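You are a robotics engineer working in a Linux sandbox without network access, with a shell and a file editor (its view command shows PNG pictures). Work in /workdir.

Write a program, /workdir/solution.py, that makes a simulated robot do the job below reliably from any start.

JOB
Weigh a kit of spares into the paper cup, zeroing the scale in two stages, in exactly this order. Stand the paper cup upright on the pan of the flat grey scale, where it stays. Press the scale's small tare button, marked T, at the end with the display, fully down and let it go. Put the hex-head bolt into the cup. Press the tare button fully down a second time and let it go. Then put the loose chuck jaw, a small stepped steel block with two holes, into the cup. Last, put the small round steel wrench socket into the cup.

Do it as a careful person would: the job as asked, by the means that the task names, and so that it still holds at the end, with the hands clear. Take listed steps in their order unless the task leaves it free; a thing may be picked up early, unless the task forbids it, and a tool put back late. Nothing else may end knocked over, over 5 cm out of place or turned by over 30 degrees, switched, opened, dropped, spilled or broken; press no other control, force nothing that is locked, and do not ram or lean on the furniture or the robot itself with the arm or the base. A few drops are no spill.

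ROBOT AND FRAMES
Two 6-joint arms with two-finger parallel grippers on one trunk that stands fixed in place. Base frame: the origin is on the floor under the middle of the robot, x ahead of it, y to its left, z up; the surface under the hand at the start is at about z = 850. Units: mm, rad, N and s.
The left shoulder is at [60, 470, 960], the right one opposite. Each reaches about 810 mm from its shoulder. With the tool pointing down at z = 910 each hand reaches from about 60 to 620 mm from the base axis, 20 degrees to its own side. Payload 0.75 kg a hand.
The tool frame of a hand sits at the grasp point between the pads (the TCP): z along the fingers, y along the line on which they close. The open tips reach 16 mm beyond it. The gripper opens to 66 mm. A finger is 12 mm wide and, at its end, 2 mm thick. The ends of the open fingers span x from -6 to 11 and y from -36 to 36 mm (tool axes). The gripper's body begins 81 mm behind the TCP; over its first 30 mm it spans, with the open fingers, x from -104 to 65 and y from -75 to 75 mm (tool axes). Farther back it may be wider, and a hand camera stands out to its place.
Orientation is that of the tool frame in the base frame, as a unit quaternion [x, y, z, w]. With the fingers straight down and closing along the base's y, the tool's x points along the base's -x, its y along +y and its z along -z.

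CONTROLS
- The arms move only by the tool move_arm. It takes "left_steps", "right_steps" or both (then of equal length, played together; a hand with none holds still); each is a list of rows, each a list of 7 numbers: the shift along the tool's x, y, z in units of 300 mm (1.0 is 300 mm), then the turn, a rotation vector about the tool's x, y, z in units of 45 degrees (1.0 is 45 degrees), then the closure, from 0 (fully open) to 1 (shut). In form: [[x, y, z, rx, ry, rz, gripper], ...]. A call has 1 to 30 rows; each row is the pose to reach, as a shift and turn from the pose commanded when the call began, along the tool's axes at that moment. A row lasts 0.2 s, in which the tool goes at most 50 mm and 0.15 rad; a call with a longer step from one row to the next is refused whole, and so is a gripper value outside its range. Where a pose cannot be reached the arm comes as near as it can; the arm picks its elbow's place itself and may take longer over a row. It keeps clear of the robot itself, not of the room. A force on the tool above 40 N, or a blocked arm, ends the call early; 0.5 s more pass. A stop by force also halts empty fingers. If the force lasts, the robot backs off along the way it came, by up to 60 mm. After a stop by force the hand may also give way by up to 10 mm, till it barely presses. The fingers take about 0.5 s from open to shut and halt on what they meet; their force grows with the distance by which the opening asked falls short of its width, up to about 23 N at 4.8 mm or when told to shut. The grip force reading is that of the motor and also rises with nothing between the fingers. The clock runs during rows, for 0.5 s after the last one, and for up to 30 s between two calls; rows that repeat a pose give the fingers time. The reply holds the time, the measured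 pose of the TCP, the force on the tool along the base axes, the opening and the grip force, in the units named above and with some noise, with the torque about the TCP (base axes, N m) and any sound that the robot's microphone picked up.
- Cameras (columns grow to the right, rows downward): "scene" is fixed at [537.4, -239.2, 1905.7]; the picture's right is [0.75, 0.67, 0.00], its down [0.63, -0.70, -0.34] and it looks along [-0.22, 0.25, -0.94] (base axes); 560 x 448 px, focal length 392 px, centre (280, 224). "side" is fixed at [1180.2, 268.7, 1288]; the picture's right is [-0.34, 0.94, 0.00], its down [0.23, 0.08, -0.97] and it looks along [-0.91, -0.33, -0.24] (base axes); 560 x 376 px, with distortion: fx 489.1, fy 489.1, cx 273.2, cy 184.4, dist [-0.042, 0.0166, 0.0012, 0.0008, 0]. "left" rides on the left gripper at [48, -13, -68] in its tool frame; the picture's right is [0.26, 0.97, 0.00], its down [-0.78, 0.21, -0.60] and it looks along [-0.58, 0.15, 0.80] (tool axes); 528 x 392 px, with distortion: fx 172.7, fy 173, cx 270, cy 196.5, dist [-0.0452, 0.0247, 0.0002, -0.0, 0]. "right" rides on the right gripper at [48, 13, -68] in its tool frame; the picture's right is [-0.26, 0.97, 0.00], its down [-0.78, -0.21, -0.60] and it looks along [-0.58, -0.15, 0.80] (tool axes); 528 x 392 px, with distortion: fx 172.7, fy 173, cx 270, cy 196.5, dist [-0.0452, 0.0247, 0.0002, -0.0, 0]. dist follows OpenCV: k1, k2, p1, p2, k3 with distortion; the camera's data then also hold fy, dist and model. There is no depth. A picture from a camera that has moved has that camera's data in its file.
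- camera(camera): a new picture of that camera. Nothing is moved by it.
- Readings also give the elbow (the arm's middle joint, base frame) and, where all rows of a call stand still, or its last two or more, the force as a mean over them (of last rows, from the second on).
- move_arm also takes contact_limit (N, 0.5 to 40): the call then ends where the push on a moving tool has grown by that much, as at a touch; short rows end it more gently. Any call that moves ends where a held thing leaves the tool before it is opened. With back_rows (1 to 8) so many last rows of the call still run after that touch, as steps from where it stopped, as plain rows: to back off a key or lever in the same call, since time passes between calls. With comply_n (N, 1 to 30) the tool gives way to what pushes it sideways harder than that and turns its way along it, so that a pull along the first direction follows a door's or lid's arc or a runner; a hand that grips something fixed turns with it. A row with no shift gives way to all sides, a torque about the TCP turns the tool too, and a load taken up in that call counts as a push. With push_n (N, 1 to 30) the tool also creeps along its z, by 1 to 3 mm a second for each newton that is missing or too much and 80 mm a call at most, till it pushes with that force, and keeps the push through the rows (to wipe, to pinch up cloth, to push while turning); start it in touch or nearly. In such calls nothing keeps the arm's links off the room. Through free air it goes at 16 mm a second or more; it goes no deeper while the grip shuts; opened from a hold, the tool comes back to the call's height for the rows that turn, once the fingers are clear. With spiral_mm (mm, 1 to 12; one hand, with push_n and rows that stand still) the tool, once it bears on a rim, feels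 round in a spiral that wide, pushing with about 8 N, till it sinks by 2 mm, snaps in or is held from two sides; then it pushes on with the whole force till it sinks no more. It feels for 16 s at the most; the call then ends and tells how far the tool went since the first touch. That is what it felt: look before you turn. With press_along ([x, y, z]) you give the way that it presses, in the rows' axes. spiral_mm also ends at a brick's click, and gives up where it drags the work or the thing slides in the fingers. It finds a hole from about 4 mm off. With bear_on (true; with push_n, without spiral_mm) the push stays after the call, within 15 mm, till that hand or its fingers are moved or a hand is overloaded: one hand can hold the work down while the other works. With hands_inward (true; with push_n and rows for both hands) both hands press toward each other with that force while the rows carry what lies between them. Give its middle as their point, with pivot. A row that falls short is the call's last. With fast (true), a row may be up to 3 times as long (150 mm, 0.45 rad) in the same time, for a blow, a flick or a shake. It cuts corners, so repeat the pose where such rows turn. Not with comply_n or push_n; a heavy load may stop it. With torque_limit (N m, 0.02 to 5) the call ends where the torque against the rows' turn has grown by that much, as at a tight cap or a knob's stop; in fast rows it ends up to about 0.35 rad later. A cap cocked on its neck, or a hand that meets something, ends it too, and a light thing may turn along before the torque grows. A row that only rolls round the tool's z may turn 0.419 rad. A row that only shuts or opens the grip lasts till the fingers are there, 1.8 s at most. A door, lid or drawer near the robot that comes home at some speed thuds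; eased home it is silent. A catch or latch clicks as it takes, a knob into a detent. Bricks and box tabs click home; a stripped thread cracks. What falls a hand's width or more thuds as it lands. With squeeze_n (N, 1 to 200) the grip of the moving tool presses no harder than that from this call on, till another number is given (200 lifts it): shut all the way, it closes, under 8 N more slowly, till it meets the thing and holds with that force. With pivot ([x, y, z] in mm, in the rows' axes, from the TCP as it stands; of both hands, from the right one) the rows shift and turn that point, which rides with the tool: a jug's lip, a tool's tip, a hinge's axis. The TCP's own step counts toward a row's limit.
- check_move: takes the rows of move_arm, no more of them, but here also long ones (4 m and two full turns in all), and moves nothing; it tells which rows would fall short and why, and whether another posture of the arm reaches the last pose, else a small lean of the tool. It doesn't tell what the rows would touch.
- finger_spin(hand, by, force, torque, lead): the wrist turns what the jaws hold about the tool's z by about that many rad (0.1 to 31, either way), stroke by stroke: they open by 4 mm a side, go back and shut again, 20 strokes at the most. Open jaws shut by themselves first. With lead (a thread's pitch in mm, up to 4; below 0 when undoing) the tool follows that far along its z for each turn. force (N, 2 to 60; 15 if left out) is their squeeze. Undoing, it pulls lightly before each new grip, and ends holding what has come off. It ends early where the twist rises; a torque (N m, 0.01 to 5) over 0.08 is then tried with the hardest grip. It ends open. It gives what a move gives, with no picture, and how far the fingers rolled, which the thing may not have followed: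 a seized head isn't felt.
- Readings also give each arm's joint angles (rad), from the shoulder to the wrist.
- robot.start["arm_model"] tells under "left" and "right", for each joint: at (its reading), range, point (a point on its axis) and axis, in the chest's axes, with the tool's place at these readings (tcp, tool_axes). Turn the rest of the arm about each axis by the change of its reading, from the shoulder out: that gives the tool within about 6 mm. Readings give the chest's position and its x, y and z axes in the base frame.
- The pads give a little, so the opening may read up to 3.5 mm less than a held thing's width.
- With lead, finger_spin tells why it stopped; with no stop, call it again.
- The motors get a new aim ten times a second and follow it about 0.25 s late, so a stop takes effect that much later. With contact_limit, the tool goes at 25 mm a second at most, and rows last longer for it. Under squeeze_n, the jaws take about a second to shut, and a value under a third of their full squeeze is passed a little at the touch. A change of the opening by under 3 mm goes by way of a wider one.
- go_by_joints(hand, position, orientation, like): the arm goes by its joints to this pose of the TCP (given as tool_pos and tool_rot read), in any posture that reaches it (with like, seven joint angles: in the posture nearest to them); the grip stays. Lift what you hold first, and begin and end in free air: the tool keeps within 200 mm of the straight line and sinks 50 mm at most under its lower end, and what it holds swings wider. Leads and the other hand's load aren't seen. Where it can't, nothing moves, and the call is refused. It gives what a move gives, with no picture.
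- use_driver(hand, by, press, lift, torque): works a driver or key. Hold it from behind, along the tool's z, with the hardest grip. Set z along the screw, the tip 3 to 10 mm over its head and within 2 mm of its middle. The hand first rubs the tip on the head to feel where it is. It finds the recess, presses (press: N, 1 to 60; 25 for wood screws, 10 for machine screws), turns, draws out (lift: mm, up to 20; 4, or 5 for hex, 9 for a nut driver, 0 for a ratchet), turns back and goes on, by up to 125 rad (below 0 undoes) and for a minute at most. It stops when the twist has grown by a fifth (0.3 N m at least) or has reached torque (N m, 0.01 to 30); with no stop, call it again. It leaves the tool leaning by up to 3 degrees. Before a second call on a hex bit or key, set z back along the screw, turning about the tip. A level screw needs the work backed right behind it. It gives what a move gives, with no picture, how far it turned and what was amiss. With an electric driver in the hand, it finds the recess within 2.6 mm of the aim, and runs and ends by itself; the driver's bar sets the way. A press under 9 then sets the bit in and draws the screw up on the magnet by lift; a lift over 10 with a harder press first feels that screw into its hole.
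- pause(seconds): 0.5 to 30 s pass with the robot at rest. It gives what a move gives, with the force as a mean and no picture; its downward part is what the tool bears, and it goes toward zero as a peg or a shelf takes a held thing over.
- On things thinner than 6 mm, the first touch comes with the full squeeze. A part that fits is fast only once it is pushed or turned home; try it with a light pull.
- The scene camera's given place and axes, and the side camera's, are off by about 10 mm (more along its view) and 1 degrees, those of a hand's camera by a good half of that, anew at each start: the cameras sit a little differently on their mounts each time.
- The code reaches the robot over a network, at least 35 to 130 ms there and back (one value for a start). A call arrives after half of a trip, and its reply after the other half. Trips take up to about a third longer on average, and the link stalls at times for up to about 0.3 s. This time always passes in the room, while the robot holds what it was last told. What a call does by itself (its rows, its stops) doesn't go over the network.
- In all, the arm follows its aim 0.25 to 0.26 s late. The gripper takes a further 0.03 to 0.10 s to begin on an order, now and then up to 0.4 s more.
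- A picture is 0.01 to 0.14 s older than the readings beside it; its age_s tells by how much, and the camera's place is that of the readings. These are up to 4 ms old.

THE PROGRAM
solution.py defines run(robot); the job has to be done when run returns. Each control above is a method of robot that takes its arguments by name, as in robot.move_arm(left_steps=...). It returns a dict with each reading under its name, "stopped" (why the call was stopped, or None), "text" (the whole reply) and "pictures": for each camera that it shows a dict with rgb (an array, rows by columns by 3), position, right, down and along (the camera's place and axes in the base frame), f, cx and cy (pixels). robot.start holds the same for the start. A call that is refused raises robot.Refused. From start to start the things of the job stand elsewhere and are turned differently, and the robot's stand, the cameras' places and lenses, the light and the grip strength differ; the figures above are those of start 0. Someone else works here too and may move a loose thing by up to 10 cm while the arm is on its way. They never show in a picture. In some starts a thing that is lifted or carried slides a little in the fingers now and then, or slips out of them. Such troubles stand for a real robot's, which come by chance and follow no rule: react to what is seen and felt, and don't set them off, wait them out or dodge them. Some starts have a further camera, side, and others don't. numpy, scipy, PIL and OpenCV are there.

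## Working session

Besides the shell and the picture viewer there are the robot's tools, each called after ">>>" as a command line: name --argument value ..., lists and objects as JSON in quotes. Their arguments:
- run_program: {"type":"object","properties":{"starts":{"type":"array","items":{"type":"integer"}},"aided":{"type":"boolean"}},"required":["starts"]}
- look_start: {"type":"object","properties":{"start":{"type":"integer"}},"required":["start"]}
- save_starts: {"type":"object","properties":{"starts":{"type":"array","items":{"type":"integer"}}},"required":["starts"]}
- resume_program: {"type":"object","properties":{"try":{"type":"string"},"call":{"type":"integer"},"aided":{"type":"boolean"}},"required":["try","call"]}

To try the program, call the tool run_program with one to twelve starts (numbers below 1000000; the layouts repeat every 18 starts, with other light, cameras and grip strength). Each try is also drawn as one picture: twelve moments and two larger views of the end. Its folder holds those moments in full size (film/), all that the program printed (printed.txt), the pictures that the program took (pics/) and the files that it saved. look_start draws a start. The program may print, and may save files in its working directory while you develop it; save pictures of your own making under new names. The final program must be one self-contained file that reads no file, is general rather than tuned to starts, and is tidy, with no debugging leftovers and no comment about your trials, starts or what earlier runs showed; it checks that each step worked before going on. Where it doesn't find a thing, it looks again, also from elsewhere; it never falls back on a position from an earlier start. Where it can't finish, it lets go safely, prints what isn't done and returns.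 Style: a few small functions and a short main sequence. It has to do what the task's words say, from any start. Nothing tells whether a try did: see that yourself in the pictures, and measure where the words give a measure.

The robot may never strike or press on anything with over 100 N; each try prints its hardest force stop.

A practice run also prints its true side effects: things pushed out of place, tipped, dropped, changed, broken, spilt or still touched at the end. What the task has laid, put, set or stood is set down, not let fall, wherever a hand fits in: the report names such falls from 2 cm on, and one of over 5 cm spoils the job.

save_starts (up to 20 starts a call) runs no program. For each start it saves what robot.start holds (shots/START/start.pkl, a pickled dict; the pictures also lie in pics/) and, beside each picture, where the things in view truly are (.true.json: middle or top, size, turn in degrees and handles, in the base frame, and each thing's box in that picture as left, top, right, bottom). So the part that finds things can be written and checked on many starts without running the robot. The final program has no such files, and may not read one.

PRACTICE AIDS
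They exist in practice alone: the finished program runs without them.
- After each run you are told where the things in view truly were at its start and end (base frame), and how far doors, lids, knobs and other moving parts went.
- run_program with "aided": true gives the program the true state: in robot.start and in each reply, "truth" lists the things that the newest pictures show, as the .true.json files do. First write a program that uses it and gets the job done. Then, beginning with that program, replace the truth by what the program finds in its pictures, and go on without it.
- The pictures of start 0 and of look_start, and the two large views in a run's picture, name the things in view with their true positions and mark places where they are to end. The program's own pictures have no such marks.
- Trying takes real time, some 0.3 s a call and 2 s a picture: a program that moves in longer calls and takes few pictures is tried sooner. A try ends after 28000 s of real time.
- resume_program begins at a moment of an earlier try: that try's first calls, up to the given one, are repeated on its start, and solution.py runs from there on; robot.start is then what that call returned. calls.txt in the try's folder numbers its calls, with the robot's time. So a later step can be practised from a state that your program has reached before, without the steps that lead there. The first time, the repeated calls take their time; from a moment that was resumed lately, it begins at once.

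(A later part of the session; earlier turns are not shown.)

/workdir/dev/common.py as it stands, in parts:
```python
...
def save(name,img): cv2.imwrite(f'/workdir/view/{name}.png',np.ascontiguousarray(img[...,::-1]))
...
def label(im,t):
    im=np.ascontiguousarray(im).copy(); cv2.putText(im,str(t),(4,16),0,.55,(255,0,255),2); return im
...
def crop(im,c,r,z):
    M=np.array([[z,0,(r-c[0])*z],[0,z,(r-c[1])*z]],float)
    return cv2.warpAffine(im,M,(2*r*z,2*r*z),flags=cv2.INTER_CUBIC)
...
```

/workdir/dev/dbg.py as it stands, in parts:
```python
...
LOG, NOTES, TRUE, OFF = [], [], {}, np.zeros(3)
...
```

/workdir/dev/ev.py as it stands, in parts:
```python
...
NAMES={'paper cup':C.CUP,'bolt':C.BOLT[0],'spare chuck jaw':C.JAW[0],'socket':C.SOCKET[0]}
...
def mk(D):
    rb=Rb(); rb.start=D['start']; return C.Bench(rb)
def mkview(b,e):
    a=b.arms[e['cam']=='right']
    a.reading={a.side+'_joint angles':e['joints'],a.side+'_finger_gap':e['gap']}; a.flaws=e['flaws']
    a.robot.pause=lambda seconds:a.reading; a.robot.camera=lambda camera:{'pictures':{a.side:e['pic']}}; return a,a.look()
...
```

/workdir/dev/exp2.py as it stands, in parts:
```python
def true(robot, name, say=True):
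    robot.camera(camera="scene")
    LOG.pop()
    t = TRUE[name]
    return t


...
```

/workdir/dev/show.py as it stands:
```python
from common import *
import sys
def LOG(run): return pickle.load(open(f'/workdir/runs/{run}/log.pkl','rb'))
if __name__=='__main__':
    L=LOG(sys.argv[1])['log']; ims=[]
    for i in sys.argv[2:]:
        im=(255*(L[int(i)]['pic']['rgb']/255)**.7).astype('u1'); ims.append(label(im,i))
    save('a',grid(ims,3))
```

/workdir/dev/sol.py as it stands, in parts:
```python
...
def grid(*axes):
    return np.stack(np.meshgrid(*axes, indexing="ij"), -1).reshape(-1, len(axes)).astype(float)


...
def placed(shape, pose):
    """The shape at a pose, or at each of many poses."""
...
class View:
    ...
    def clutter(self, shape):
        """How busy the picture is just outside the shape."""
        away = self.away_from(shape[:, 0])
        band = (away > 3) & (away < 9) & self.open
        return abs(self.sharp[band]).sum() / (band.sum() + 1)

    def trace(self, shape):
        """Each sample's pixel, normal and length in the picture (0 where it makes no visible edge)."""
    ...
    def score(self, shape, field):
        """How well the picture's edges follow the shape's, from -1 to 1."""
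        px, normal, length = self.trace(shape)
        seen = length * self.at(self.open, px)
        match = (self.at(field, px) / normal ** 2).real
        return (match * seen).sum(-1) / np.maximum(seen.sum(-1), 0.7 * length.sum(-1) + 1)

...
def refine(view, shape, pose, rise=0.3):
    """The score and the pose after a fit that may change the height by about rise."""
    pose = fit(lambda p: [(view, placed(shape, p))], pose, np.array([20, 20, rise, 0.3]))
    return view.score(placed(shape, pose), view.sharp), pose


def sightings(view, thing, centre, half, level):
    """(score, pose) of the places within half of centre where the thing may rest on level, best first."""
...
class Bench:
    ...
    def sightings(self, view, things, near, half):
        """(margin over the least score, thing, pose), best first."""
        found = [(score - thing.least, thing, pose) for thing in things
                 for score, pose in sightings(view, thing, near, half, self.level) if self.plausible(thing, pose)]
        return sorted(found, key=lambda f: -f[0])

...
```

```bash
cd /workdir/dev && cat > ov.py <<'E'
from ev import *
def draw(v,shape,r=70,z=3,col=(255,0,0)):
    px,n,d=v.trace(shape); c=px.mean()
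    im=crop((255*(v.picture['rgb']/255)**.7).astype('u1'),(c.real,c.imag),r,z)
    for q in px[d>0]: cv2.circle(im,(int(round((q.real-c.real+r)*z)),int(round((q.imag-c.imag+r)*z))),1,col,-1)
    return im
if __name__=='__main__':
    ims=[]
    for arg in sys.argv[1:]:
        run,i,n,*k=arg.split(':'); n=[k for k in NAMES if n in k][0]; th=NAMES[n]
        if k: th={'socket':C.SOCKET,'spare chuck jaw':C.JAW}[n][int(k[0])]
        D=LOG(run); e=D['log'][int(i)]; b=mk(D); off=D['log'][5]['off']
        b.scale=np.r_[np.add(D['log'][0]['truth']['parts scale']['centre'],off)[:2],850,0]
        a,v=mkview(b,e); true=np.add(e['truth'][n]['centre'],off); true[2]=e['truth'][n]['foot_top_z'][0]
        s,p=C.sightings(v,th,true,30,b.level)[0]; sh=C.placed(th.shape,p)
        print(arg,round(s,2),'raw %.2f clutter %.2f'%(v.score(sh,v.sharp),v.clutter(sh)),p[:3]-true,'free z %.2f'%C.refine(v,th.shape,p,20)[0],C.refine(v,th.shape,p,20)[1][:3]-true)
        ims.append(label(draw(v,sh,*((105,2) if th is C.CUP else (42,5))),f'{i} {s:.2f}'))
    save('a',grid(ims,3))
E
python3 ov.py 012_start38:24:cup 012_start38:26:cup 012_start38:23:cup 012_start47:36:socket 012_start47:50:socket 012_start47:63:socket
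```

```text
012_start38:24:cup 0.26 raw 0.54 clutter 0.40 [ 6.43 -4.62  0.17] free z 0.67 [3.28 1.8  8.48]
012_start38:26:cup 0.21 raw 0.49 clutter 0.40 [ 5.87 -4.56  0.28] free z 0.69 [3.63 1.24 7.81]
012_start38:23:cup 0.55 raw 0.78 clutter 0.32 [ 7.84 -3.72  0.16] free z 0.85 [ 2.13  3.28 11.29]
012_start47:36:socket 0.2 raw 0.48 clutter 0.39 [-5.05  2.33  0.01] free z 0.53 [-8.74 -0.74 29.82]
012_start47:50:socket 0.27 raw 0.54 clutter 0.38 [-5.52  1.19  0.01] free z 0.55 [-8.82 -1.83 30.34]
012_start47:63:socket 0.42 raw 0.65 clutter 0.34 [-3.07  0.82  0.  ] free z 0.62 [-5.24 -0.13 11.71]
```

View /workdir/view/a.png

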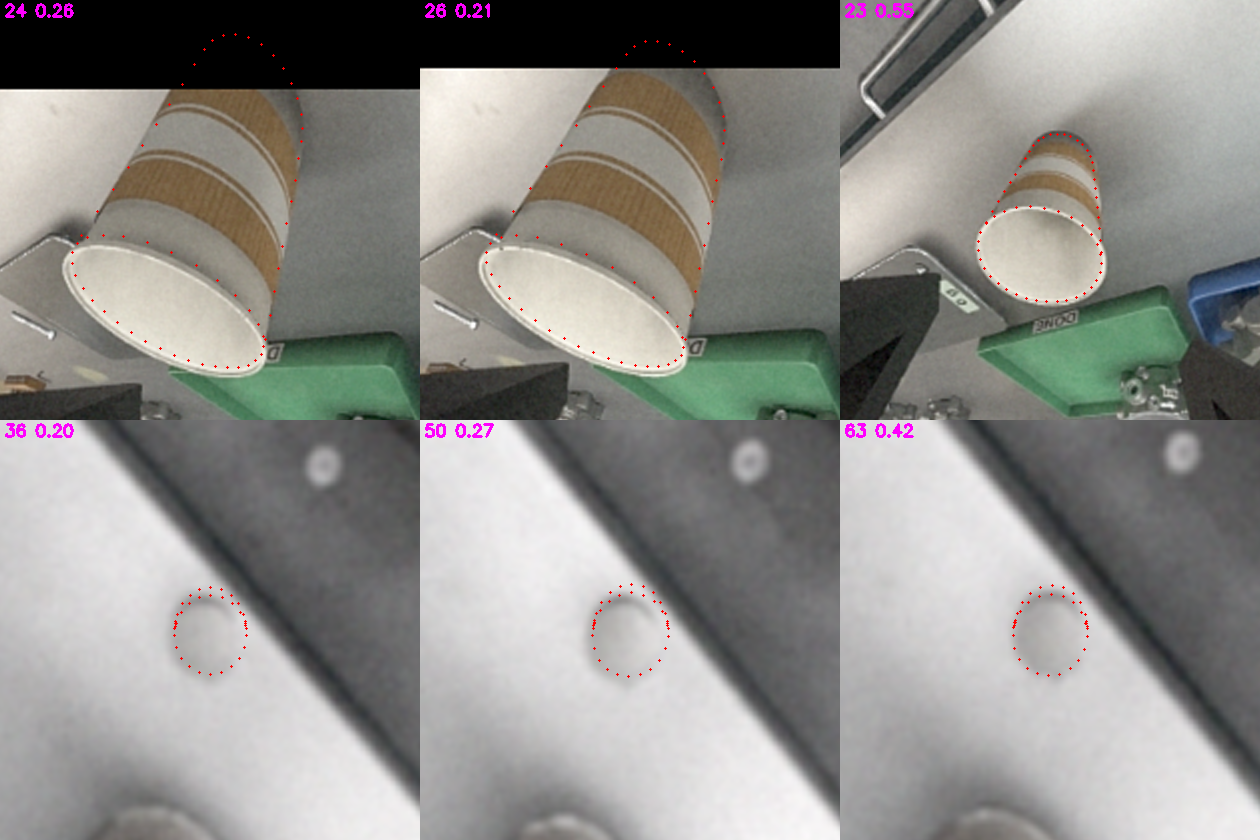

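```bash
cd /workdir; wc -l dev/*.py; cat dev/sol.py
```

```text
    36 dev/base.py
    39 dev/common.py
   339 dev/core.py
    21 dev/cov.py
   144 dev/dbg.py
    30 dev/ev.py
    17 dev/ev2.py
    68 dev/exp1.py
    37 dev/exp2.py
    39 dev/fingerfit.py
    35 dev/geom.py
    57 dev/geom2.py
   235 dev/job.py
    33 dev/jointfit.py
    11 dev/kin.py
    21 dev/lag.py
    18 dev/ov.py
    60 dev/posefit.py
    23 dev/s.py
     8 dev/show.py
   752 dev/sol.py
     8 dev/t1.py
    14 dev/t2.py
    18 dev/t3.py
    15 dev/t4.py
     4 dev/t5.py
    32 dev/t6.py
     9 dev/t7.py
    10 dev/t8.py
    19 dev/t9.py
    30 dev/tips.py
   110 dev/vis.py
  2292 total
"""Weighs a kit of spares into a paper cup, zeroing the scale in two stages.

Things are found by fitting models of their edges to the pictures. Each arm first corrects its
kinematics by looking at the scale, and then steers its fingertips by the corrected model.
Lengths are in mm. A pose is (x, y, z of the foot, yaw); a pixel is a complex number.
"""
from collections import namedtuple
from contextlib import suppress

import cv2
import numpy as np
from scipy.ndimage import gaussian_filter, map_coordinates
from scipy.optimize import least_squares
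from scipy.spatial import ConvexHull
from scipy.spatial.transform import Rotation as Rot

BENCH, PAN, CUP_HEIGHT = 850.0, 868.0, 112.0
RIM = PAN + CUP_HEIGHT
CLEAR = RIM + 45                                # fingertips and load pass over the cup at this height
PAN_MIDDLE, BUTTON = (0, -18, 18), (-55, 86, 21)  # in the scale's frame
TIPS = np.array([5.0, 0.0, 16.0])               # the fingertips in the tool frame
HAND, STRETCH = 216, 580                        # fingertips to wrist; easy reach of the wrist
UP = np.array([0.0, 0.0, 1.0])
norm = np.linalg.norm


class Missed(Exception):
    """An attempt has failed, with the hand empty; it may be repeated."""


class Trouble(Exception):
    """A step cannot be finished."""


# ---------------------------------------------------------------- geometry

def unit(v):
    return v / norm(v, axis=-1, keepdims=True)


def turn(axis, degrees):
    return Rot.from_rotvec(np.radians(degrees) * np.asarray(axis)).as_matrix()


def grid(*axes):
    return np.stack(np.meshgrid(*axes, indexing="ij"), -1).reshape(-1, len(axes)).astype(float)


def span(half, step):
    return np.arange(-(half // step), half // step + 1) * step


def on(pose, point):
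    """A point of a thing's own frame, in the base frame."""
    return pose[:3] + turn(UP, np.degrees(pose[3])) @ point


def ring(radius, z, x=0.0, y=0.0, n=16):
    a = np.arange(n) * 2 * np.pi / n
    return np.c_[x + radius * np.cos(a), y + radius * np.sin(a), np.full(n, z)]


def prism(outline, *levels):
    return np.array([(p[0], p[1], z) for p in outline for z in levels])


def closed(points):
    return np.r_[points, points[:1]]


def samples(a, b, faces, step):
    """Rows of a shape along one edge: point, tangent and the normals of the two faces that meet."""
    n = max(1, round(norm(b - a) / step))
    return [(a + (b - a) * (t + 0.5) / n, (b - a) / n, *faces) for t in range(n)]


def edges(pieces, step):
    """The shape of a solid made of convex pieces."""
    rows = []
    for corners in pieces:
        hull = ConvexHull(corners)
        for i, k in np.ndindex(hull.neighbors.shape):
            j = hull.neighbors[i, k]
            faces = hull.equations[[i, j], :3]
            if i < j and faces[0] @ faces[1] < 0.9999:
                rows += samples(*corners[np.delete(hull.simplices[i], k)], faces, step)
    return np.array(rows)


def lines(paths, step):
    """The shape of lines that show from every side."""
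    return np.array([row for path in paths for a, b in zip(path, path[1:]) for row in samples(a, b, (UP, -UP), step)])


def placed(shape, pose):
    """The shape at a pose, or at each of many poses."""
    pose = np.asarray(pose, float)[..., None, None, :]
    c, s = np.cos(pose[..., 3]), np.sin(pose[..., 3])
    x, y, z = np.moveaxis(shape, -1, 0)
    out = np.stack(np.broadcast_arrays(c * x - s * y, s * x + c * y, z), -1)
    out[..., :1, :] += pose[..., :3]
    return out


# ---------------------------------------------------------------- the things

def scale_shape():
    corners = ring(18.4, 18) @ turn(UP, 11.25).T
    corners[:, :2] += np.sign(corners[:, :2]) * [66.8, 91.2]
    display = prism([(-30.1, 74.5), (30.7, 74.5), (30.7, 97.1), (-30.1, 97.1)], 18)
    button = ring(9.4, 0) + BUTTON
    return np.r_[lines([closed(corners)], 10), lines([closed(display), closed(button)], 5)]


def bolt_pieces():
    head, shank = prism(ring(9.8, 0, n=6), -29, -22), prism(ring(5, 0), -22, 29)
    return [piece[:, [2, 0, 1]] @ turn((0, 1, 0), 4).T + 7 * UP for piece in (head, shank)]


def jaw_pieces():
    body = [(25, 10.5), (25, -10.5), (-19, 10.5), (-19, -10.5), (-25, 0.5), (-25, -0.5)]
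    step = [(-12, 10.5), (-12, -10.5), (-9.5, 0), (-22, 3), (-22, -3)]
    holes = [prism(ring(4.7, 0, x, n=10), 25.9, 26) for x in (0, 14)]
    return [prism(body, 0, 26), prism(step, 26, 36)] + holes


def resting(pieces, roll, pitch, step=5):
    """The shape of a solid that has been turned over (degrees) and lies on the bench."""
    pieces = [piece @ (turn((0, 1, 0), pitch) @ turn((1, 0, 0), roll)).T for piece in pieces]
    low, high = np.concatenate(pieces).min(0), np.concatenate(pieces).max(0)
    return edges([piece - np.r_[(low + high)[:2] / 2, low[2]] for piece in pieces], step)


# least: the score that counts as seen; the fingers close along the thing's y, on its width, at grip_at
Thing = namedtuple("Thing", "name shape round least width grip_at", defaults=(None, None))
SCALE = Thing("scale", scale_shape(), False, 0.25)
CUP = Thing("paper cup", edges([np.r_[ring(29, 0, n=32), ring(44.5, CUP_HEIGHT, n=32)]], 12), True, 0.3, 2)

# each part as it stands, and then as it may lie after a fall
BOLT = [Thing("bolt", edges(bolt_pieces(), 5), False, 0.38, 10, (-3, 0, 4))]
JAW = [Thing("chuck jaw", resting(jaw_pieces(), roll, pitch), False, least, width, grip_at)
       for roll, pitch, least, width, grip_at in ((0, 0, 0.33, 21, (-1, 0, 12)),
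                                                  (90, 0, 0.45, 27, (2, 5, 7)),
                                                  (-90, 0, 0.45, 27, (2, -5, 7)),
                                                  (180, 15, 0.38, 21, (0, 0, 16)),
                                                  (0, 90, 0.45, 21, (-4, 0, 24)))]
SOCKET = [Thing("socket", edges([prism(ring(10, 0, n=20), 0, 14)], 4), True, 0.45, 23, (0, 0, 10)),
          Thing("socket", resting([prism(ring(10, 0, n=20), 0, 14)], 0, 90, 4), False, 0.5, 23, (0, 0, 7))]

# a finger's end and the gripper's body, from the fingertips in the tool's axes
FINGER = np.array([(7.2, 15.4, -20), (5.2, 0, 0), (-5.2, 0, 0), (-12.2, 1.8, -20)])
OUTLINE = [(-109, 28), (-109, -28), (-40, -75), (30, -75), (60, -32), (60, 32), (30, 75), (-40, 75)]
BODY = prism(lines([closed(prism(OUTLINE, 0))], 25)[:, 0], -95, -125)


# ---------------------------------------------------------------- seeing

class View:
    """A picture as a field of edges: strength and doubled direction, as a complex number."""

    def __init__(self, picture):
        self.picture = picture
        self.position = picture["position"]
        self.axes = np.array([picture[k] for k in ("right", "down", "along")])
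        image = np.sqrt(picture["rgb"].astype("f4") + 8)
        fine, coarse = (gaussian_filter(image, (s, s, 0), (0, 1, 0)) + 1j * gaussian_filter(image, (s, s, 0), (1, 0, 0))
                        for s in (0.8, 2.5))
        self.field = gaussian_filter(((fine - coarse) ** 2).mean(-1), 0.6)
        self.floor = max(0.04 ** 2, 6 * np.median(abs(self.field)))
        self.sharp = self.field / (abs(self.field) + self.floor)
        self.soft = gaussian_filter(self.sharp, 1.2)
        self.open = np.pad(np.ones(np.subtract(self.field.shape, 6), bool), 3)

    def project(self, points):
        p = self.picture
        local = (points - self.position) @ self.axes.T
        z = (local[..., 0] + 1j * local[..., 1]) / np.maximum(local[..., 2], 1)
        k, r2 = p.get("dist", (0, 0)), np.minimum(z.real ** 2 + z.imag ** 2, 4)
        return p["f"] * z * (1 + k[0] * r2 + k[1] * r2 ** 2) + p["cx"] - 0.5 + 1j * (p["cy"] - 0.5)

    def at(self, image, px):
        h, w = image.shape
        return image[np.clip(np.rint(px.imag), 0, h - 1).astype(int), np.clip(np.rint(px.real), 0, w - 1).astype(int)]

    def away_from(self, points):
        """Each pixel's distance from the picture of the points' convex hull."""
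        px = self.project(points)
        hull = cv2.convexHull(np.c_[px.real, px.imag].round().clip(-1e4, 1e4).astype(np.int32))
        return cv2.distanceTransform(cv2.fillConvexPoly(np.ones(self.open.shape, np.uint8), hull, 0), cv2.DIST_L2, 3)

    def clutter(self, shape):
        """How busy the picture is just outside the shape."""
        away = self.away_from(shape[:, 0])
        band = (away > 3) & (away < 9) & self.open
        return abs(self.sharp[band]).sum() / (band.sum() + 1)

    def trace(self, shape):
        """Each sample's pixel, normal and length in the picture (0 where it makes no visible edge)."""
        point, tangent, face1, face2 = np.moveaxis(shape, -2, 0)
        sight = self.position - point
        front1, front2 = (face1 * sight).sum(-1) > 0, (face2 * sight).sum(-1) > 0
        drawn = (front1 != front2) | front1 & ((face1 * face2).sum(-1) < 0.85)
        px = self.project(point)
        normal = 10j * (self.project(point + 0.1 * tangent) - px) + 1e-9
        return px, normal / abs(normal), drawn * abs(normal)

    def score(self, shape, field):
        """How well the picture's edges follow the shape's, from -1 to 1."""
        px, normal, length = self.trace(shape)
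        seen = length * self.at(self.open, px)
        match = (self.at(field, px) / normal ** 2).real
        return (match * seen).sum(-1) / np.maximum(seen.sum(-1), 0.7 * length.sum(-1) + 1)

    def snap(self, shape, reach):
        """The edge within reach (pixels) of each sample, and a weight that measures across it."""
        px, normal, length = self.trace(shape)
        steps = np.arange(-reach, reach + 0.1, 0.2)
        probe = px[:, None] + normal[:, None] * steps
        match = (map_coordinates(self.field, [probe.imag, probe.real], order=1) / normal[:, None] ** 2).real
        best = (gaussian_filter(match, (0, 2)) * np.exp(-(steps / reach) ** 2)).argmax(1)
        strength = np.maximum(match[np.arange(len(px)), best], 0)
        weight = strength / (strength + self.floor) * np.sqrt(np.minimum(length / 3, 1)) * self.at(self.open, px)
        return px + normal * steps[best], weight / normal


def fit(scene, start, spread, reaches=(4, 3, 2), found=None):
    """The x near start for which the (view, shape) pairs of scene(x) lie best on the edges found."""
    def misfit(x):
        gaps = np.concatenate([((view.project(shape[:, 0]) - px) * across).real
                               for (view, shape), (px, across) in zip(scene(x), found)])
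        return np.r_[gaps / (1 + 2 * gaps ** 2) ** 0.25, (x - start) / spread]

    x = np.array(start, float)
    for reach in reaches:
        found = found or [view.snap(shape, reach) for view, shape in scene(x)]
        x, found = least_squares(misfit, x, x_scale=spread, max_nfev=15).x, None
    return x


def rank(view, shape, poses):
    """The poses that fit best, best first: all are tried on a few samples, the better ones on more."""
    order = np.random.default_rng(0).permutation(len(shape))
    for share in (6, 2, 1):
        part = shape[order[:len(shape) // share]]
        chunks = np.array_split(poses, len(poses) // 500 + 1)
        scores = np.concatenate([view.score(placed(part, chunk), view.soft) for chunk in chunks])
        poses = poses[np.argsort(-scores)[:max(500, len(poses) // 10)]]
    return poses


def refine(view, shape, pose, rise=0.3):
    """The score and the pose after a fit that may change the height by about rise."""
    pose = fit(lambda p: [(view, placed(shape, p))], pose, np.array([20, 20, rise, 0.3]))
    return view.score(placed(shape, pose), view.sharp), pose


def sightings(view, thing, centre, half, level):
    """(score, pose) of the places within half of centre where the thing may rest on level, best first."""
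    shape, step = thing.shape, 2 * norm(view.position - centre[:3]) / view.picture["f"]
    radius = norm(shape[:, 0, :2], axis=1).max()
    spots = grid(centre[0] + span(half, step), centre[1] + span(half, step), 0, 0)
    spots[:, 2] = level(spots)
    keep = view.at(view.open, view.project(placed(shape[::len(shape) // 12], spots)[:, :, 0])).mean(1) > 0.4
    if radius < 35:
        near = view.project(spots[:, None, :3] + np.r_[ring(10, 10, n=8), ring(5, 20, n=4)])
        keep &= abs(view.at(view.soft, near)).mean(1) > 0.1
    yaws = 0 if thing.round else np.arange(0, 2 * np.pi, 1.3 * step / radius)
    poses, found = rank(view, shape, (spots[keep, None] + grid(0, 0, 0, yaws)).reshape(-1, 4)), []
    while len(poses) and len(found) < 10:
        score, pose = refine(view, shape, poses[0])
        found.append((score - 0.7 * view.clutter(placed(shape, pose)), pose))
        poses = poses[norm(poses[:, :2] - poses[0, :2], axis=1) > 3 * step]
    return sorted(found, key=lambda f: -f[0])


# ---------------------------------------------------------------- moving

class Arm:
    """One arm, steered by its fingertips' place and the tool's axes (as columns)."""

    def __init__(self, robot, side):
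        self.robot, self.side, self.reading = robot, side, robot.start
        self.model = robot.start["arm_model"][side]
        self.chest = np.array(robot.start["chest position"])
        self.flaws = np.r_[0, 0.02, np.zeros(7), 12, np.zeros(3)]  # joint offsets, shift, the lens's tilt
        self.sign = np.sign(self.shoulder[1])
        self.closure, self.load = 0.0, None
        self.find_lens(robot.start["pictures"][side])

    @property
    def shoulder(self):
        return self.chest + self.model["point"][1] + self.flaws[7:10]

    @property
    def gap(self):
        return self.reading[f"{self.side}_finger_gap"]

    @property
    def joints(self):
        return np.array(self.reading[f"{self.side}_joint angles"])

    def find_lens(self, picture):
        """Where the hand's camera sits, from how it sees the fingertips."""
        right, along = unit(np.array([(0.256 * self.sign, 0.9667, 0), (-0.577, 0.153 * self.sign, 0.802)]))
        view = View(picture)
        view.position = np.array([48, -13 * self.sign, -68]) - TIPS
        view.axes = np.array([right, np.cross(along, right), along])
        finger = FINGER + (0, self.gap / 2 + 0.5, 0)
        shape = lines([finger, finger * (1, -1, 1)], 2)
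        shift = rank(view, shape, grid(span(14, 1.5), span(14, 1.5), span(16, 2), 0))[0]
        shift = fit(lambda p: [(view, placed(shape, p))], shift, np.array([20, 20, 20, 1e-4]), (3, 2))
        self.lens, self.lens_axes = view.position - shift[:3], view.axes
< truncated lines 347-456 >
... 0, 0)):
            view = self.look_at(scale[:3] + 18 * UP, distance, twist, lean)
            half = (90, 60, 60, 25, 25)[len(views)]
            poses = scale + grid(span(half, 4), span(half, 4), span(15, 15), span(0.18, 0.03))
            score, pose = refine(view, SCALE.shape, rank(view, SCALE.shape, poses)[0], 20)
            if score > 0.4:
                views.append(view)
                found.append(view.snap(placed(SCALE.shape, pose), 3))
                self.flaws = fit(lambda flaws: [(self.aim(v, flaws), shape) for v in views], start, spread, found=found)
        return len(views) >= 3


# ---------------------------------------------------------------- the bench

class Bench:
    """The two arms and what they know of the things before them."""

    def __init__(self, robot):
        self.robot, self.arms = robot, (Arm(robot, "left"), Arm(robot, "right"))
        self.scale = self.cup = None  # poses; the cup's once it stands on the pan
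        self.views, self.failures = [], []

    def off_scale(self, points, middle=(0, 0), half=(85, 110)):
        """How far the points lie outside the scale, or a rectangle on it, seen from above."""
        local = (points[..., :2] - self.scale[:2]) @ turn(UP, np.degrees(self.scale[3]))[:2, :2]
        return (abs(local - middle) - half).max(-1)

    def level(self, points):
        return np.where(self.off_scale(points) < 0, PAN, BENCH)

    def park(self, but=None):
        for arm in self.arms:
            if arm is not but:
                arm.park()

    def arm_for(self, point):
        """The arm that has the point near, and best on its own side of the pan; the other one is parked."""
        side = np.sign(point[1] - on(self.scale, PAN_MIDDLE)[1])
        arm = min(self.arms, key=lambda a: norm(point[:3] - a.shoulder) + 120 * (a.sign != side))
        self.park(arm)
        return arm

    def plausible(self, thing, pose):
        """Not so where gripping has failed thrice, or for a part on the scale's button and display."""
        failures = sum(name == thing.name and norm(pose[:2] - place[:2]) < 15 for name, place in self.failures)
        return failures < 3 and (thing is CUP or self.off_scale(pose, (0, 90), (85, 28)) > 0)

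    def sightings(self, view, things, near, half):
        """(margin over the least score, thing, pose), best first."""
        found = [(score - thing.least, thing, pose) for thing in things
                 for score, pose in sightings(view, thing, near, half, self.level) if self.plausible(thing, pose)]
        return sorted(found, key=lambda f: -f[0])

    def spot(self, view, things, near, half):
        """The one of the things that the view shows within half of near, and its pose."""
        for margin, thing, pose in self.sightings(view, things, near, half):
            if margin > 0:
                return thing, pose
        raise Missed

    def survey(self, shift):
        """Each hand looks over its half of the bench; shift gives other points of view."""
        self.views = []
        for arm in self.arms[::-1]:
            self.park(arm)
            for x, y in ((270, 380), (400, 380), (530, 380), (520, 140), (400, 130), (270, 130)):
                point = np.array([x - 40 * shift, arm.sign * (y + 80 * shift), BENCH])
                self.views.append(arm.look_at(point, 200, 30 * shift))

    def hints(self, things, near):
        """The three places in the survey that look most like one of the things, if given within 25 cm of near."""
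        def close(point, limit):
            return near is None or norm(point[:2] - near[:2]) < limit

        found = [f for view in self.views if close(view.target, 330) for f in self.sightings(view, things, view.target, 200)]
        places = []
        for margin, _, pose in sorted(found, key=lambda f: -f[0]):
            if margin > -0.15 and close(pose, 250) and all(norm(pose[:2] - other[:2]) > 40 for other in places):
                places.append(pose)
        return places[:3]

    def look_round(self, things, place, twists=(0, 60, -60)):
        """An arm and the thing and pose that it has just seen within 13 cm of the place, or None."""
        arm, place = self.arm_for(place), np.r_[place[:2], self.level(place)]
        for twist in twists:
            view = arm.look_at(place, 260, twist, 25) if things[0] is CUP else arm.look_at(place, 190, twist)
            with suppress(Missed):
                return arm, *self.spot(view, things, place, 130)

    def search(self, things, near=None):
        """The same, at the places that the last survey suggests, and then new surveys."""
        for shift in (0, 1, -1, None):
            for place in self.hints(things, near):
                if found := self.look_round(things, place, (0,)):
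                    return found
            if shift is not None:
                self.survey(shift)
        raise Trouble(f"the {things[0].name} wasn't found")

    def free_attitude(self, arm, tips, headings, gap):
        """The most upright tool axes, of these headings, that are in reach and clear of cup and scale."""
        out = arm.outward(tips)
        heading, bearing, lean = np.radians(grid(headings, np.arange(0, 360, 30), np.arange(0, 41, 4))).T
        tilt = Rot.from_rotvec(lean[:, None] * np.c_[np.cos(bearing), np.sin(bearing), 0 * lean])
        axes = (tilt * Rot.from_rotvec(heading[:, None] * UP)).as_matrix() * (-1, 1, -1)
        twist = abs(np.angle(np.exp(1j * heading) / (out[0] + 1j * out[1]), deg=True))
        body = tips + BODY @ axes.transpose(0, 2, 1)
        fingers = tips + grid((-8, 7), (-1, 1), -10) * (1, gap / 2 + 9, 1) @ axes.transpose(0, 2, 1)
        to_cup = np.maximum(norm(body[..., :2] - self.cup[:2], axis=-1) - 45, body[..., 2] - RIM).min(1)
        to_scale = np.maximum(self.off_scale(fingers), fingers[..., 2] - PAN).min(1)
        stretch = norm(tips + 50 * UP - HAND * axes[:, :, 2] - arm.shoulder, axis=1)
        faults = np.maximum([twist - 120, 5 - to_scale, 3 * (18 - to_cup), 3 * (stretch - STRETCH)], 0).sum(0)
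        return axes[(np.degrees(lean + abs(axes[:, 2, 1])) + twist / 20 + faults).argmin()]

    def pan_spot(self):
        """A place for the cup, well on the pan, that both arms reach."""
        offsets = grid(span(24, 4), span(24, 4), 0)
        spots = on(self.scale, PAN_MIDDLE) + offsets
        far = [norm((spots - arm.shoulder)[:, :2], axis=1) - easy for arm, easy in zip(self.arms, (610, 565))]
        return spots[(np.maximum(far, 0).sum(0) + 0.3 * norm(offsets, axis=1)).argmin()]

    def follow_scale(self, view):
        """Takes the scale's new pose if the view shows that it has been moved."""
        if refine(view, SCALE.shape, self.scale)[0] < 0.3:
            for score, pose in sightings(view, SCALE, self.scale, 110, lambda points: BENCH)[:1]:
                if score > 0.35 and norm(pose[:3] - self.scale[:3]) > 25:
                    self.scale = pose

    def sees_cup(self, views, near, slack=20):
        """Whether one of the views shows the cup upright, its foot on the pan to within slack."""
        for view in views:
            self.follow_scale(view)
            with suppress(Missed):
                _, pose = self.spot(view, [CUP], near, 45)
                if self.off_scale(pose, PAN_MIDDLE[:2], (44, 41)) < slack:
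                    self.cup = pose
                    return True
        return False


# ---------------------------------------------------------------- the steps

def find_scale(bench):
    """Finds the scale, from above or else from a hand, and calibrates both arms on it."""
    middle = np.array([420, 0, BENCH])
    for arm in (None, *bench.arms):
        bench.park()
        view = arm.look_at(middle, 360) if arm else View(bench.robot.camera(camera="scene")["pictures"]["scene"])
        for score, pose in sightings(view, SCALE, middle, 240, lambda points: BENCH)[:1]:
            bench.scale = pose
            if score > SCALE.least and all(bench.park(a) or a.calibrate(pose) for a in bench.arms):
                return
    raise Trouble("the scale wasn't found")


def pinch(arm, foot, lean):
    """Fingertips and axes that pinch the cup's wall, at the side as seen from the shoulder."""
    out = arm.outward(foot)
    axes = turn(out, -7) @ arm.attitude(foot, 0, lean)
    return foot + (CUP_HEIGHT - 9) * UP + 42 * np.cross(UP, out) + 4 * out + 9 * axes[:, 2], axes


def carry_cup(bench, arm, pose, goal):
    """Takes the cup by its rim and sets it down at the goal."""
    lean = max(arm.lean_for(pinch(arm, foot + 25 * UP, 0)[0]) for foot in (goal, pose[:3]))
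    tips, axes = pinch(arm, pose[:3], lean)
    for back in (115, 80):
        arm.move(tips + 10 * UP - 20 * arm.outward(tips) - back * axes[:, 2], axes)
    _, pose = bench.spot(arm.look(), [CUP], pose, 20)
    tips, axes = pinch(arm, pose[:3], lean)
    arm.closure = 0.5
    if not arm.lower(tips, axes, (50, 30, 12)):
        raise Missed
    arm.grip(0, CUP)
    arm.reach(tips + (PAN + 20 - pose[2]) * UP, axes, 6, 15)
    tips, axes = pinch(arm, goal, lean)
    arm.reach(tips + 20 * UP, axes, 10, 20)
    arm.lower(tips - UP, axes, (10,))
    arm.grip(40)


def stand_cup(bench):
    bench.survey(0)
    found = bench.search([CUP])
    for _ in range(6):
        arm, _, pose = found
        goal = bench.pan_spot()
        try:
            carry_cup(bench, arm, pose, goal)
        except Missed:
            bench.failures.append((CUP.name, pose))
        last = arm.pose()[0]
        arm.withdraw()
        if norm((last - goal)[:2]) < 100 and bench.sees_cup((arm.look_at(goal, 260, t, 25) for t in (0, 40)), goal, 0):
            return
        found = bench.look_round([CUP], last) or bench.search([CUP])
    raise Trouble("the cup couldn't be stood on the pan")


def push(arm, button, axes):
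    """Pushes with shut fingers till the button clicks, and once more so that it is fully down."""
    arm.grip(0)
    for height in (35, 18, 10):
        arm.move(button + height * UP, axes, 15)
    clicked = False
    for _ in range(7):
        arm.move(button - 2 * UP, axes, 8)
        if clicked:
            break
        clicked = "click" in arm.reading["text"]
    arm.withdraw()
    return clicked


def press_tare(bench):
    panel = SCALE.shape[SCALE.shape[:, 0, 1] > 50]
    for attempt in range(3):
        button = on(bench.scale, BUTTON)
        arm = bench.arm_for(button)
        axes = bench.free_attitude(arm, button, np.arange(0, 360, 15), 0)
        arm.reach(button - 190 * axes[:, 2], axes, 25)
        arm.move(button - (70 + 30 * attempt) * axes[:, 2], axes)
        view = arm.look()
        poses = bench.scale + grid(span(16, 1.5), span(16, 1.5), span(6, 6), 0)
        score, pose = refine(view, panel, rank(view, panel, poses)[0], 5)
        clicked = score > 0.3 and push(arm, on(pose, BUTTON), axes)
        arm.reach(button - 170 * axes[:, 2], axes, 15)
        if clicked:
            return
        bench.follow_scale(arm.look_at(bench.scale[:3], 280))
    raise Trouble("the tare button wasn't found or didn't click")


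def grasp(bench, arm, part, pose):
    tips, headings = on(pose, part.grip_at), np.arange(0, 360, 15 if part.round else 180)
    return tips, bench.free_attitude(arm, tips, np.degrees(pose[3]) + headings, part.width + 20)


def pick(bench, arm, part, pose):
    """Grips the part after a last look from just above it; returns the fingertips' place and axes."""
    tips, axes = grasp(bench, arm, part, pose)
    arm.move(tips + 90 * UP - 60 * axes[:, 2], axes)
    arm.reach(tips + 55 * UP, axes, 10)
    tips, axes = grasp(bench, arm, *bench.spot(arm.look(), [part], pose, 20))
    arm.closure = 1 - (part.width + 20) / 66
    if not arm.lower(tips, axes, (40, 25, 10)):
        raise Missed
    arm.grip(0, part, 7)
    return tips, axes


def hover(bench, arm, height):
    """A view from right above the cup."""
    tips = bench.cup[:3] + (CUP_HEIGHT + height) * UP
    arm.reach(tips, arm.upright(tips), 10, 25)
    return arm.look()


def carry_part(bench, arm, tips, axes):
    """Takes the part that was gripped at tips over the cup, or sets it back if the cup isn't there."""
    arm.reach(tips + 60 * UP, axes, 15, 15)
    arm.rise(CLEAR)
    if not bench.sees_cup((hover(bench, arm, height) for height in (45, 90)), bench.cup):
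        arm.reach(np.r_[tips[:2], CLEAR], arm.upright(tips + (CLEAR - BENCH) * UP), 15)
        arm.lower(tips, axes, (60, 30, 10))
        arm.grip(arm.gap + 20)
        raise Trouble("the cup no longer stands on the pan")


def release(bench, arm):
    """Lets go as deep in the cup as the fingers fit, and shuts them at the rim to see that they are empty."""
    rim = bench.cup[:3] + CUP_HEIGHT * UP
    axes, gap = arm.upright(rim), arm.gap
    for wider in (7, 16):
        depth = (59.5 - 0.75 * (gap + wider)) * (1 - arm.lean_for(rim) / 70)
        arm.lower(rim - depth * UP, axes, (depth + 20, depth - 10, 10))
        arm.grip(gap + wider)
        arm.reach(rim, axes, 8, 15)
        arm.grip(0)
        if arm.gap < 3:
            return
    arm.grip(50)


def bring(bench, stances):
    """Takes the part into the cup; if it is moved away or falls, it is looked for again."""
    name, things, near = stances[0].name, stances[:1], None
    found = bench.search(things)
    for _ in range(8):
        arm, part, pose = found
        try:
            grip = pick(bench, arm, part, pose)
            things, near = stances, pose
            carry_part(bench, arm, *grip)
            return release(bench, arm)
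        except Missed:
            bench.failures.append((name, pose))
            last = arm.pose()[0]
        finally:
            arm.withdraw()
        found = bench.look_round(things, last)
        if not found and norm((last - bench.cup[:3])[:2]) < 50:
            return print(f"The {name} slipped out over the cup and isn't beside it, so it is taken to lie inside.")
        found = found or bench.search(things, None if near is None else last)
    raise Trouble(f"the {name} couldn't be held")


def put_in(bench, stances):
    bring(bench, stances)
    arm = min(bench.arms, key=lambda a: norm(a.pose()[0] - bench.cup[:3]))
    if not bench.sees_cup((arm.look_at(bench.cup[:3], 240, twist) for twist in (0, 40)), bench.cup):
        raise Trouble("the cup no longer stands on the pan")


def run(robot):
    bench = Bench(robot)
    steps = [("find the scale", find_scale),
             ("stand the cup on the pan", stand_cup),
             ("tare", press_tare),
             ("put in the bolt", put_in, BOLT),
             ("tare again", press_tare),
             ("put in the chuck jaw", put_in, JAW),
             ("put in the socket", put_in, SOCKET)]
    try:
        while steps:
            _, step, *things = steps[0]
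            step(bench, *things)
            steps.pop(0)
    except (Trouble, robot.Refused) as why:
        print(f"Stopped: {why}. Not done: {', '.join(step[0] for step in steps)}.")
    bench.park()
```

```bash
cd /workdir; cat dev/dbg.py; cat dev/s.py; cat dev/n.sh; ls; ls dev
```

```text
# ======================= DEBUG =======================
import pickle, time, traceback
LOG, NOTES, TRUE, OFF = [], [], {}, np.zeros(3)
ALIAS = {"scale": "parts scale", "chuck jaw": "spare chuck jaw"}
np.set_printoptions(suppress=True, linewidth=200, precision=2)


def note(text):
    NOTES.append(str(text))


def _brief(t):
    return f"{t['name'][-6:]} {[int(c) for c in t['centre']]} yaw {t['yaw']:.0f} tilt {t['tilt']} z {[int(c) for c in t['foot_top_z']]}"


def _truth(r):
    for t in r.get("truth", []) or []:
        old = TRUE.get(t["name"])
        if old and t["name"] in ("paper cup", "bolt", "spare chuck jaw", "socket", "parts scale") and (norm(np.subtract(t["centre"], old["centre"])) > 2.5 or abs(t["tilt"] - old["tilt"]) > 2):
            note(f"  TRUE {_brief(t)}")
        TRUE[t["name"]] = t


def _wrap(owner, name, after):
    old = getattr(owner, name) if owner else globals()[name]

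    def new(*a, **k):
        try:
            r = old(*a, **k)
        except Missed:
            if name in ("carry_cup", "pick", "carry_part", "release"):
                note(f"MISSED in {name} #{SPY[0].n}")
            if name == "play":
                after(None, *a, **k)
            raise
        try:
            after(r, *a, **k)
        except Exception:
            note("dbg " + traceback.format_exc()[-300:])
        return r
    setattr(owner, name, new) if owner else globals().__setitem__(name, new)


def _move(r, self, tips, axes, *a, **k):
    p, A = self.pose()
    note(f"    {self.side[0]} to {np.round(tips - OFF)} err {(p - tips).round(1)} {np.degrees(Rot.from_matrix(A @ axes.T).as_rotvec()).round(1)} F {np.round(self.reading[self.side + '_wrist_force'])} gap {self.gap} t {self.reading['clock']} #{self.robot.n}")


def _play(r, self, rows, **k):
    extra = [l for l in self.reading["text"].split("\n") if l and not l.startswith(("left_", "right_", "chest", "clock", "left joints", "right joints", "stops so far"))]
    if extra or self.reading["stopped"]:
        note(f"  !! #{self.robot.n} {self.reading['stopped'] or ''} {extra}"[:200])


def _look(v, self):
    v.id = len(LOG)
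    LOG.append(dict(cam=self.side, pic=v.picture, joints=v.joints, flaws=self.flaws.copy(), lens=self.lens, gap=float(self.gap), position=v.position, axes=v.axes, truth=dict(TRUE), n=self.robot.n, off=OFF.copy()))


def _sight(found, view, thing, centre, half, level):
    t = TRUE.get(ALIAS.get(thing.name, thing.name))
    if not t:
        return note(f"  see {getattr(view, 'id', 'S')} {thing.name[-6:]} h{half} " + " ".join(f"{s:.2f} {p.round(1)}" for s, p in found[:2]))
    if thing is SCALE and found:
        OFF[:2] = found[0][1][:2] - t["centre"][:2]
    true = np.r_[np.add(t["centre"], OFF)[:2], t["foot_top_z"][0], np.radians(t["yaw"] - 180 * (thing is SCALE))]
    hit = [(s, p) for s, p in found if norm(p[:2] - true[:2]) < 25]
    miss = [(s, p) for s, p in found if norm(p[:2] - true[:2]) >= 25]
    text = f"{'  ' * (half == 200)}  see {getattr(view, 'id', 'S')} {thing.name[-6:]}{[i or '' for L in (JAW, SOCKET) for i, x in enumerate(L) if x is thing and i] or ''} h{half}"
    if hit:
        d = hit[0][1] - true
        text += f" HIT {hit[0][0]:.2f} {d[:3].round(1)} {(np.degrees(d[3]) + 180) % 360 - 180:.0f}"
    if miss:
        text += f" false {miss[0][0]:.2f} {(miss[0][1][:2] - OFF[:2]).round()}"
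    note(text + (f" off {OFF}" if thing is SCALE else ""))


_wrap(Arm, "move", _move)
_wrap(Arm, "play", _play)
_wrap(Arm, "look", _look)
_wrap(Arm, "grip", lambda r, self, gap, *a: note(f"  grip {gap:.0f} -> {self.gap} #{self.robot.n}"))
_wrap(Arm, "calibrate", lambda r, self, scale: note(f"  cal {r} {np.degrees(self.flaws[[0, 1, 3, 4, 5, 6]]).round(1)} {self.flaws[7:10].round()} {np.degrees(self.flaws[10:]).round(1)}"))
_wrap(None, "sightings", _sight)
_wrap(None, "refine", lambda r, view, shape, pose, rise=0: rise == 5 and note(f"  panel{r[0]:.2f}{(on(r[1], BUTTON) - OFF - TRUE.get('parts scale tare button', {}).get('centre', 0)).round().astype(int)}"))
_wrap(Bench, "survey", lambda r, self, shift: note(f"SURVEY {shift}"))
_wrap(Bench, "free_attitude", lambda A, self, arm, tips, *a: note(f"    plan lean {np.degrees(np.arccos(min(1, -A[2, 2]))):.0f} side {np.degrees(A[2, 1]):.0f}"))
for _n in ("find_scale", "carry_cup", "stand_cup", "press_tare", "push", "pick", "carry_part", "release", "put_in"):
    if _n in globals():
        _wrap(None, _n, lambda r, *a, _n=_n: note(f"{_n.upper()} {r if isinstance(r, bool) else ''} #{SPY[0].n}"))
SPY, ARMS, FAKE, FRACTION = [], [], {}, 0.5
_wrap(Arm, "__init__", lambda r, self, *a: ARMS.append(self))


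class Spy:
    def __init__(self, robot):
        self.r, self.start, self.Refused, self.n = robot, robot.start, robot.Refused, 0
        SPY.append(self)
        _truth(robot.start)

    def move_arm(self, **k):
        self.n += 1
        arm = [a for a in ARMS if f"{a.side}_steps" in k][0]
        if arm.load and FAKE.get(arm.load.name):
            FAKE[arm.load.name] -= 1
            if not FAKE[arm.load.name]:
                rows = k[f"{arm.side}_steps"]
                cut = rows[:max(1, int(len(rows) * FRACTION))]
                note(f"FAKESLIP {arm.load.name}")
                k[f"{arm.side}_steps"] = (cut + [cut[-1][:6] + [0.25]] * 2 + [cut[-1]] * 2)[-30:]
        return self.r.move_arm(**k)

    def camera(self, camera):
        self.n += 1
        r = self.r.camera(camera=camera)
        _truth(r)
        if camera in ("scene", "side"):
            LOG.append(dict(cam=camera, pic=r["pictures"][camera], truth=dict(TRUE), n=self.n))
        return r

    def pause(self, **k):
        self.n += 1
        return self.r.pause(**k)

    def __getattr__(self, k):
        self.n += 1
        return getattr(self.r, k)


_run = run


def run(robot):
    t = time.time()
    try:
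        _run(Spy(robot))
    except Exception:
        note(traceback.format_exc())
        print(traceback.format_exc()[-600:])
    finally:
        note(f"real {time.time() - t:.0f} cpu {time.process_time():.0f}")
        pickle.dump(dict(log=LOG, start=robot.start), open("log.pkl", "wb"))
        open("notes.txt", "w").write("\n".join(NOTES))
# compact summary of runs
import sys,re,glob
for pat in sys.argv[1:]:
  for d in sorted(glob.glob(f'/workdir/runs/{pat}*')):
    out=[]
    for l in open(d+'/notes.txt').read().split('\n'):
        if l.startswith('    '): continue
        l=re.sub(r'\s+',' ',l).strip().replace('[ ','[').replace(' ]',']')
        m=re.match(r'see (\S+) (.*?) h(\d+)(?: HIT (\S+) \[(.*?)\] (\S+))?(?: false (\S+) (\[.*?\]))?',l)
        if m:
            o=f"{m[1]}{''.join(re.findall(r'\[.\]',m[2]))}:{m[4] or 'none'}"
            if m[7] and float(m[7])>min(.28,float(m[4] or 0)-.12): o+=f"(F{m[7]}{m[8]})"
            out.append(o.replace('0.','.'))
        elif l.startswith('grip 0'): out.append('g'+l.split()[3])
        elif l.startswith('grip') or l.startswith('cal True'): pass
        elif 'click' in l: out.append('click')
        elif l.startswith('!!'): out.append('!'+('reach' if 'out of reach' in l else 'F40' if '40 N' in l else l[2:110])+l.split()[1])
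        elif l.startswith('TRUE'):
            m=re.match(r'TRUE (.*?) \[(.*?)\] yaw (\S+) tilt (\S+)',l); out.append(f"<{m[1][-3:]} {m[2].replace(' ','')} t{m[4]}>")
        elif re.match(r'PUSH True|PICK|RELEASE|CARRY_|FIND_SCALE',l): pass
        elif re.match(r'(PUT_IN|STAND_CUP|PRESS_TARE)',l): out.append(l.split()[0][:4]+'|')
        else: out.append(l[:200])
    print(d.split('/')[-1],' '.join(out),'\n')
#!/bin/bash
# n.sh RUN [max indent] [width]
sed -e "s/\.0\b//g" -e "s/\([0-9]\)\.\([] ]\)/\1\2/g" -e "s/\([^ ]\)  */\1 /g" -e "s/\[ /[/g" -e "s/ \]/]/g" /workdir/runs/$1/notes.txt | grep -v "^ \{$((${2:-2}+1)),\}" | cut -c1-${3:-150}
dev
pics
runs
shots
solution.py
start0
view
base.py
cal_0_left.pkl
cal_0_right.pkl
cal_3_left.pkl
cal_3_right.pkl
cal_5_left.pkl
cal_5_right.pkl
common.py
core.py
cov.py
dbg.py
ev.py
ev2.py
exp1.py
exp2.py
fingerfit.py
geom.py
geom2.py
job.py
jointfit.py
kin.py
lag.py
n.sh
ov.py
posefit.py
poses.pkl
r1.pkl
s.py
show.py
sol.py
t1.py
t2.py
t3.py
t4.py
t5.py
t6.py
t7.py
t8.py
t9.py
tips.py
vis.py
```

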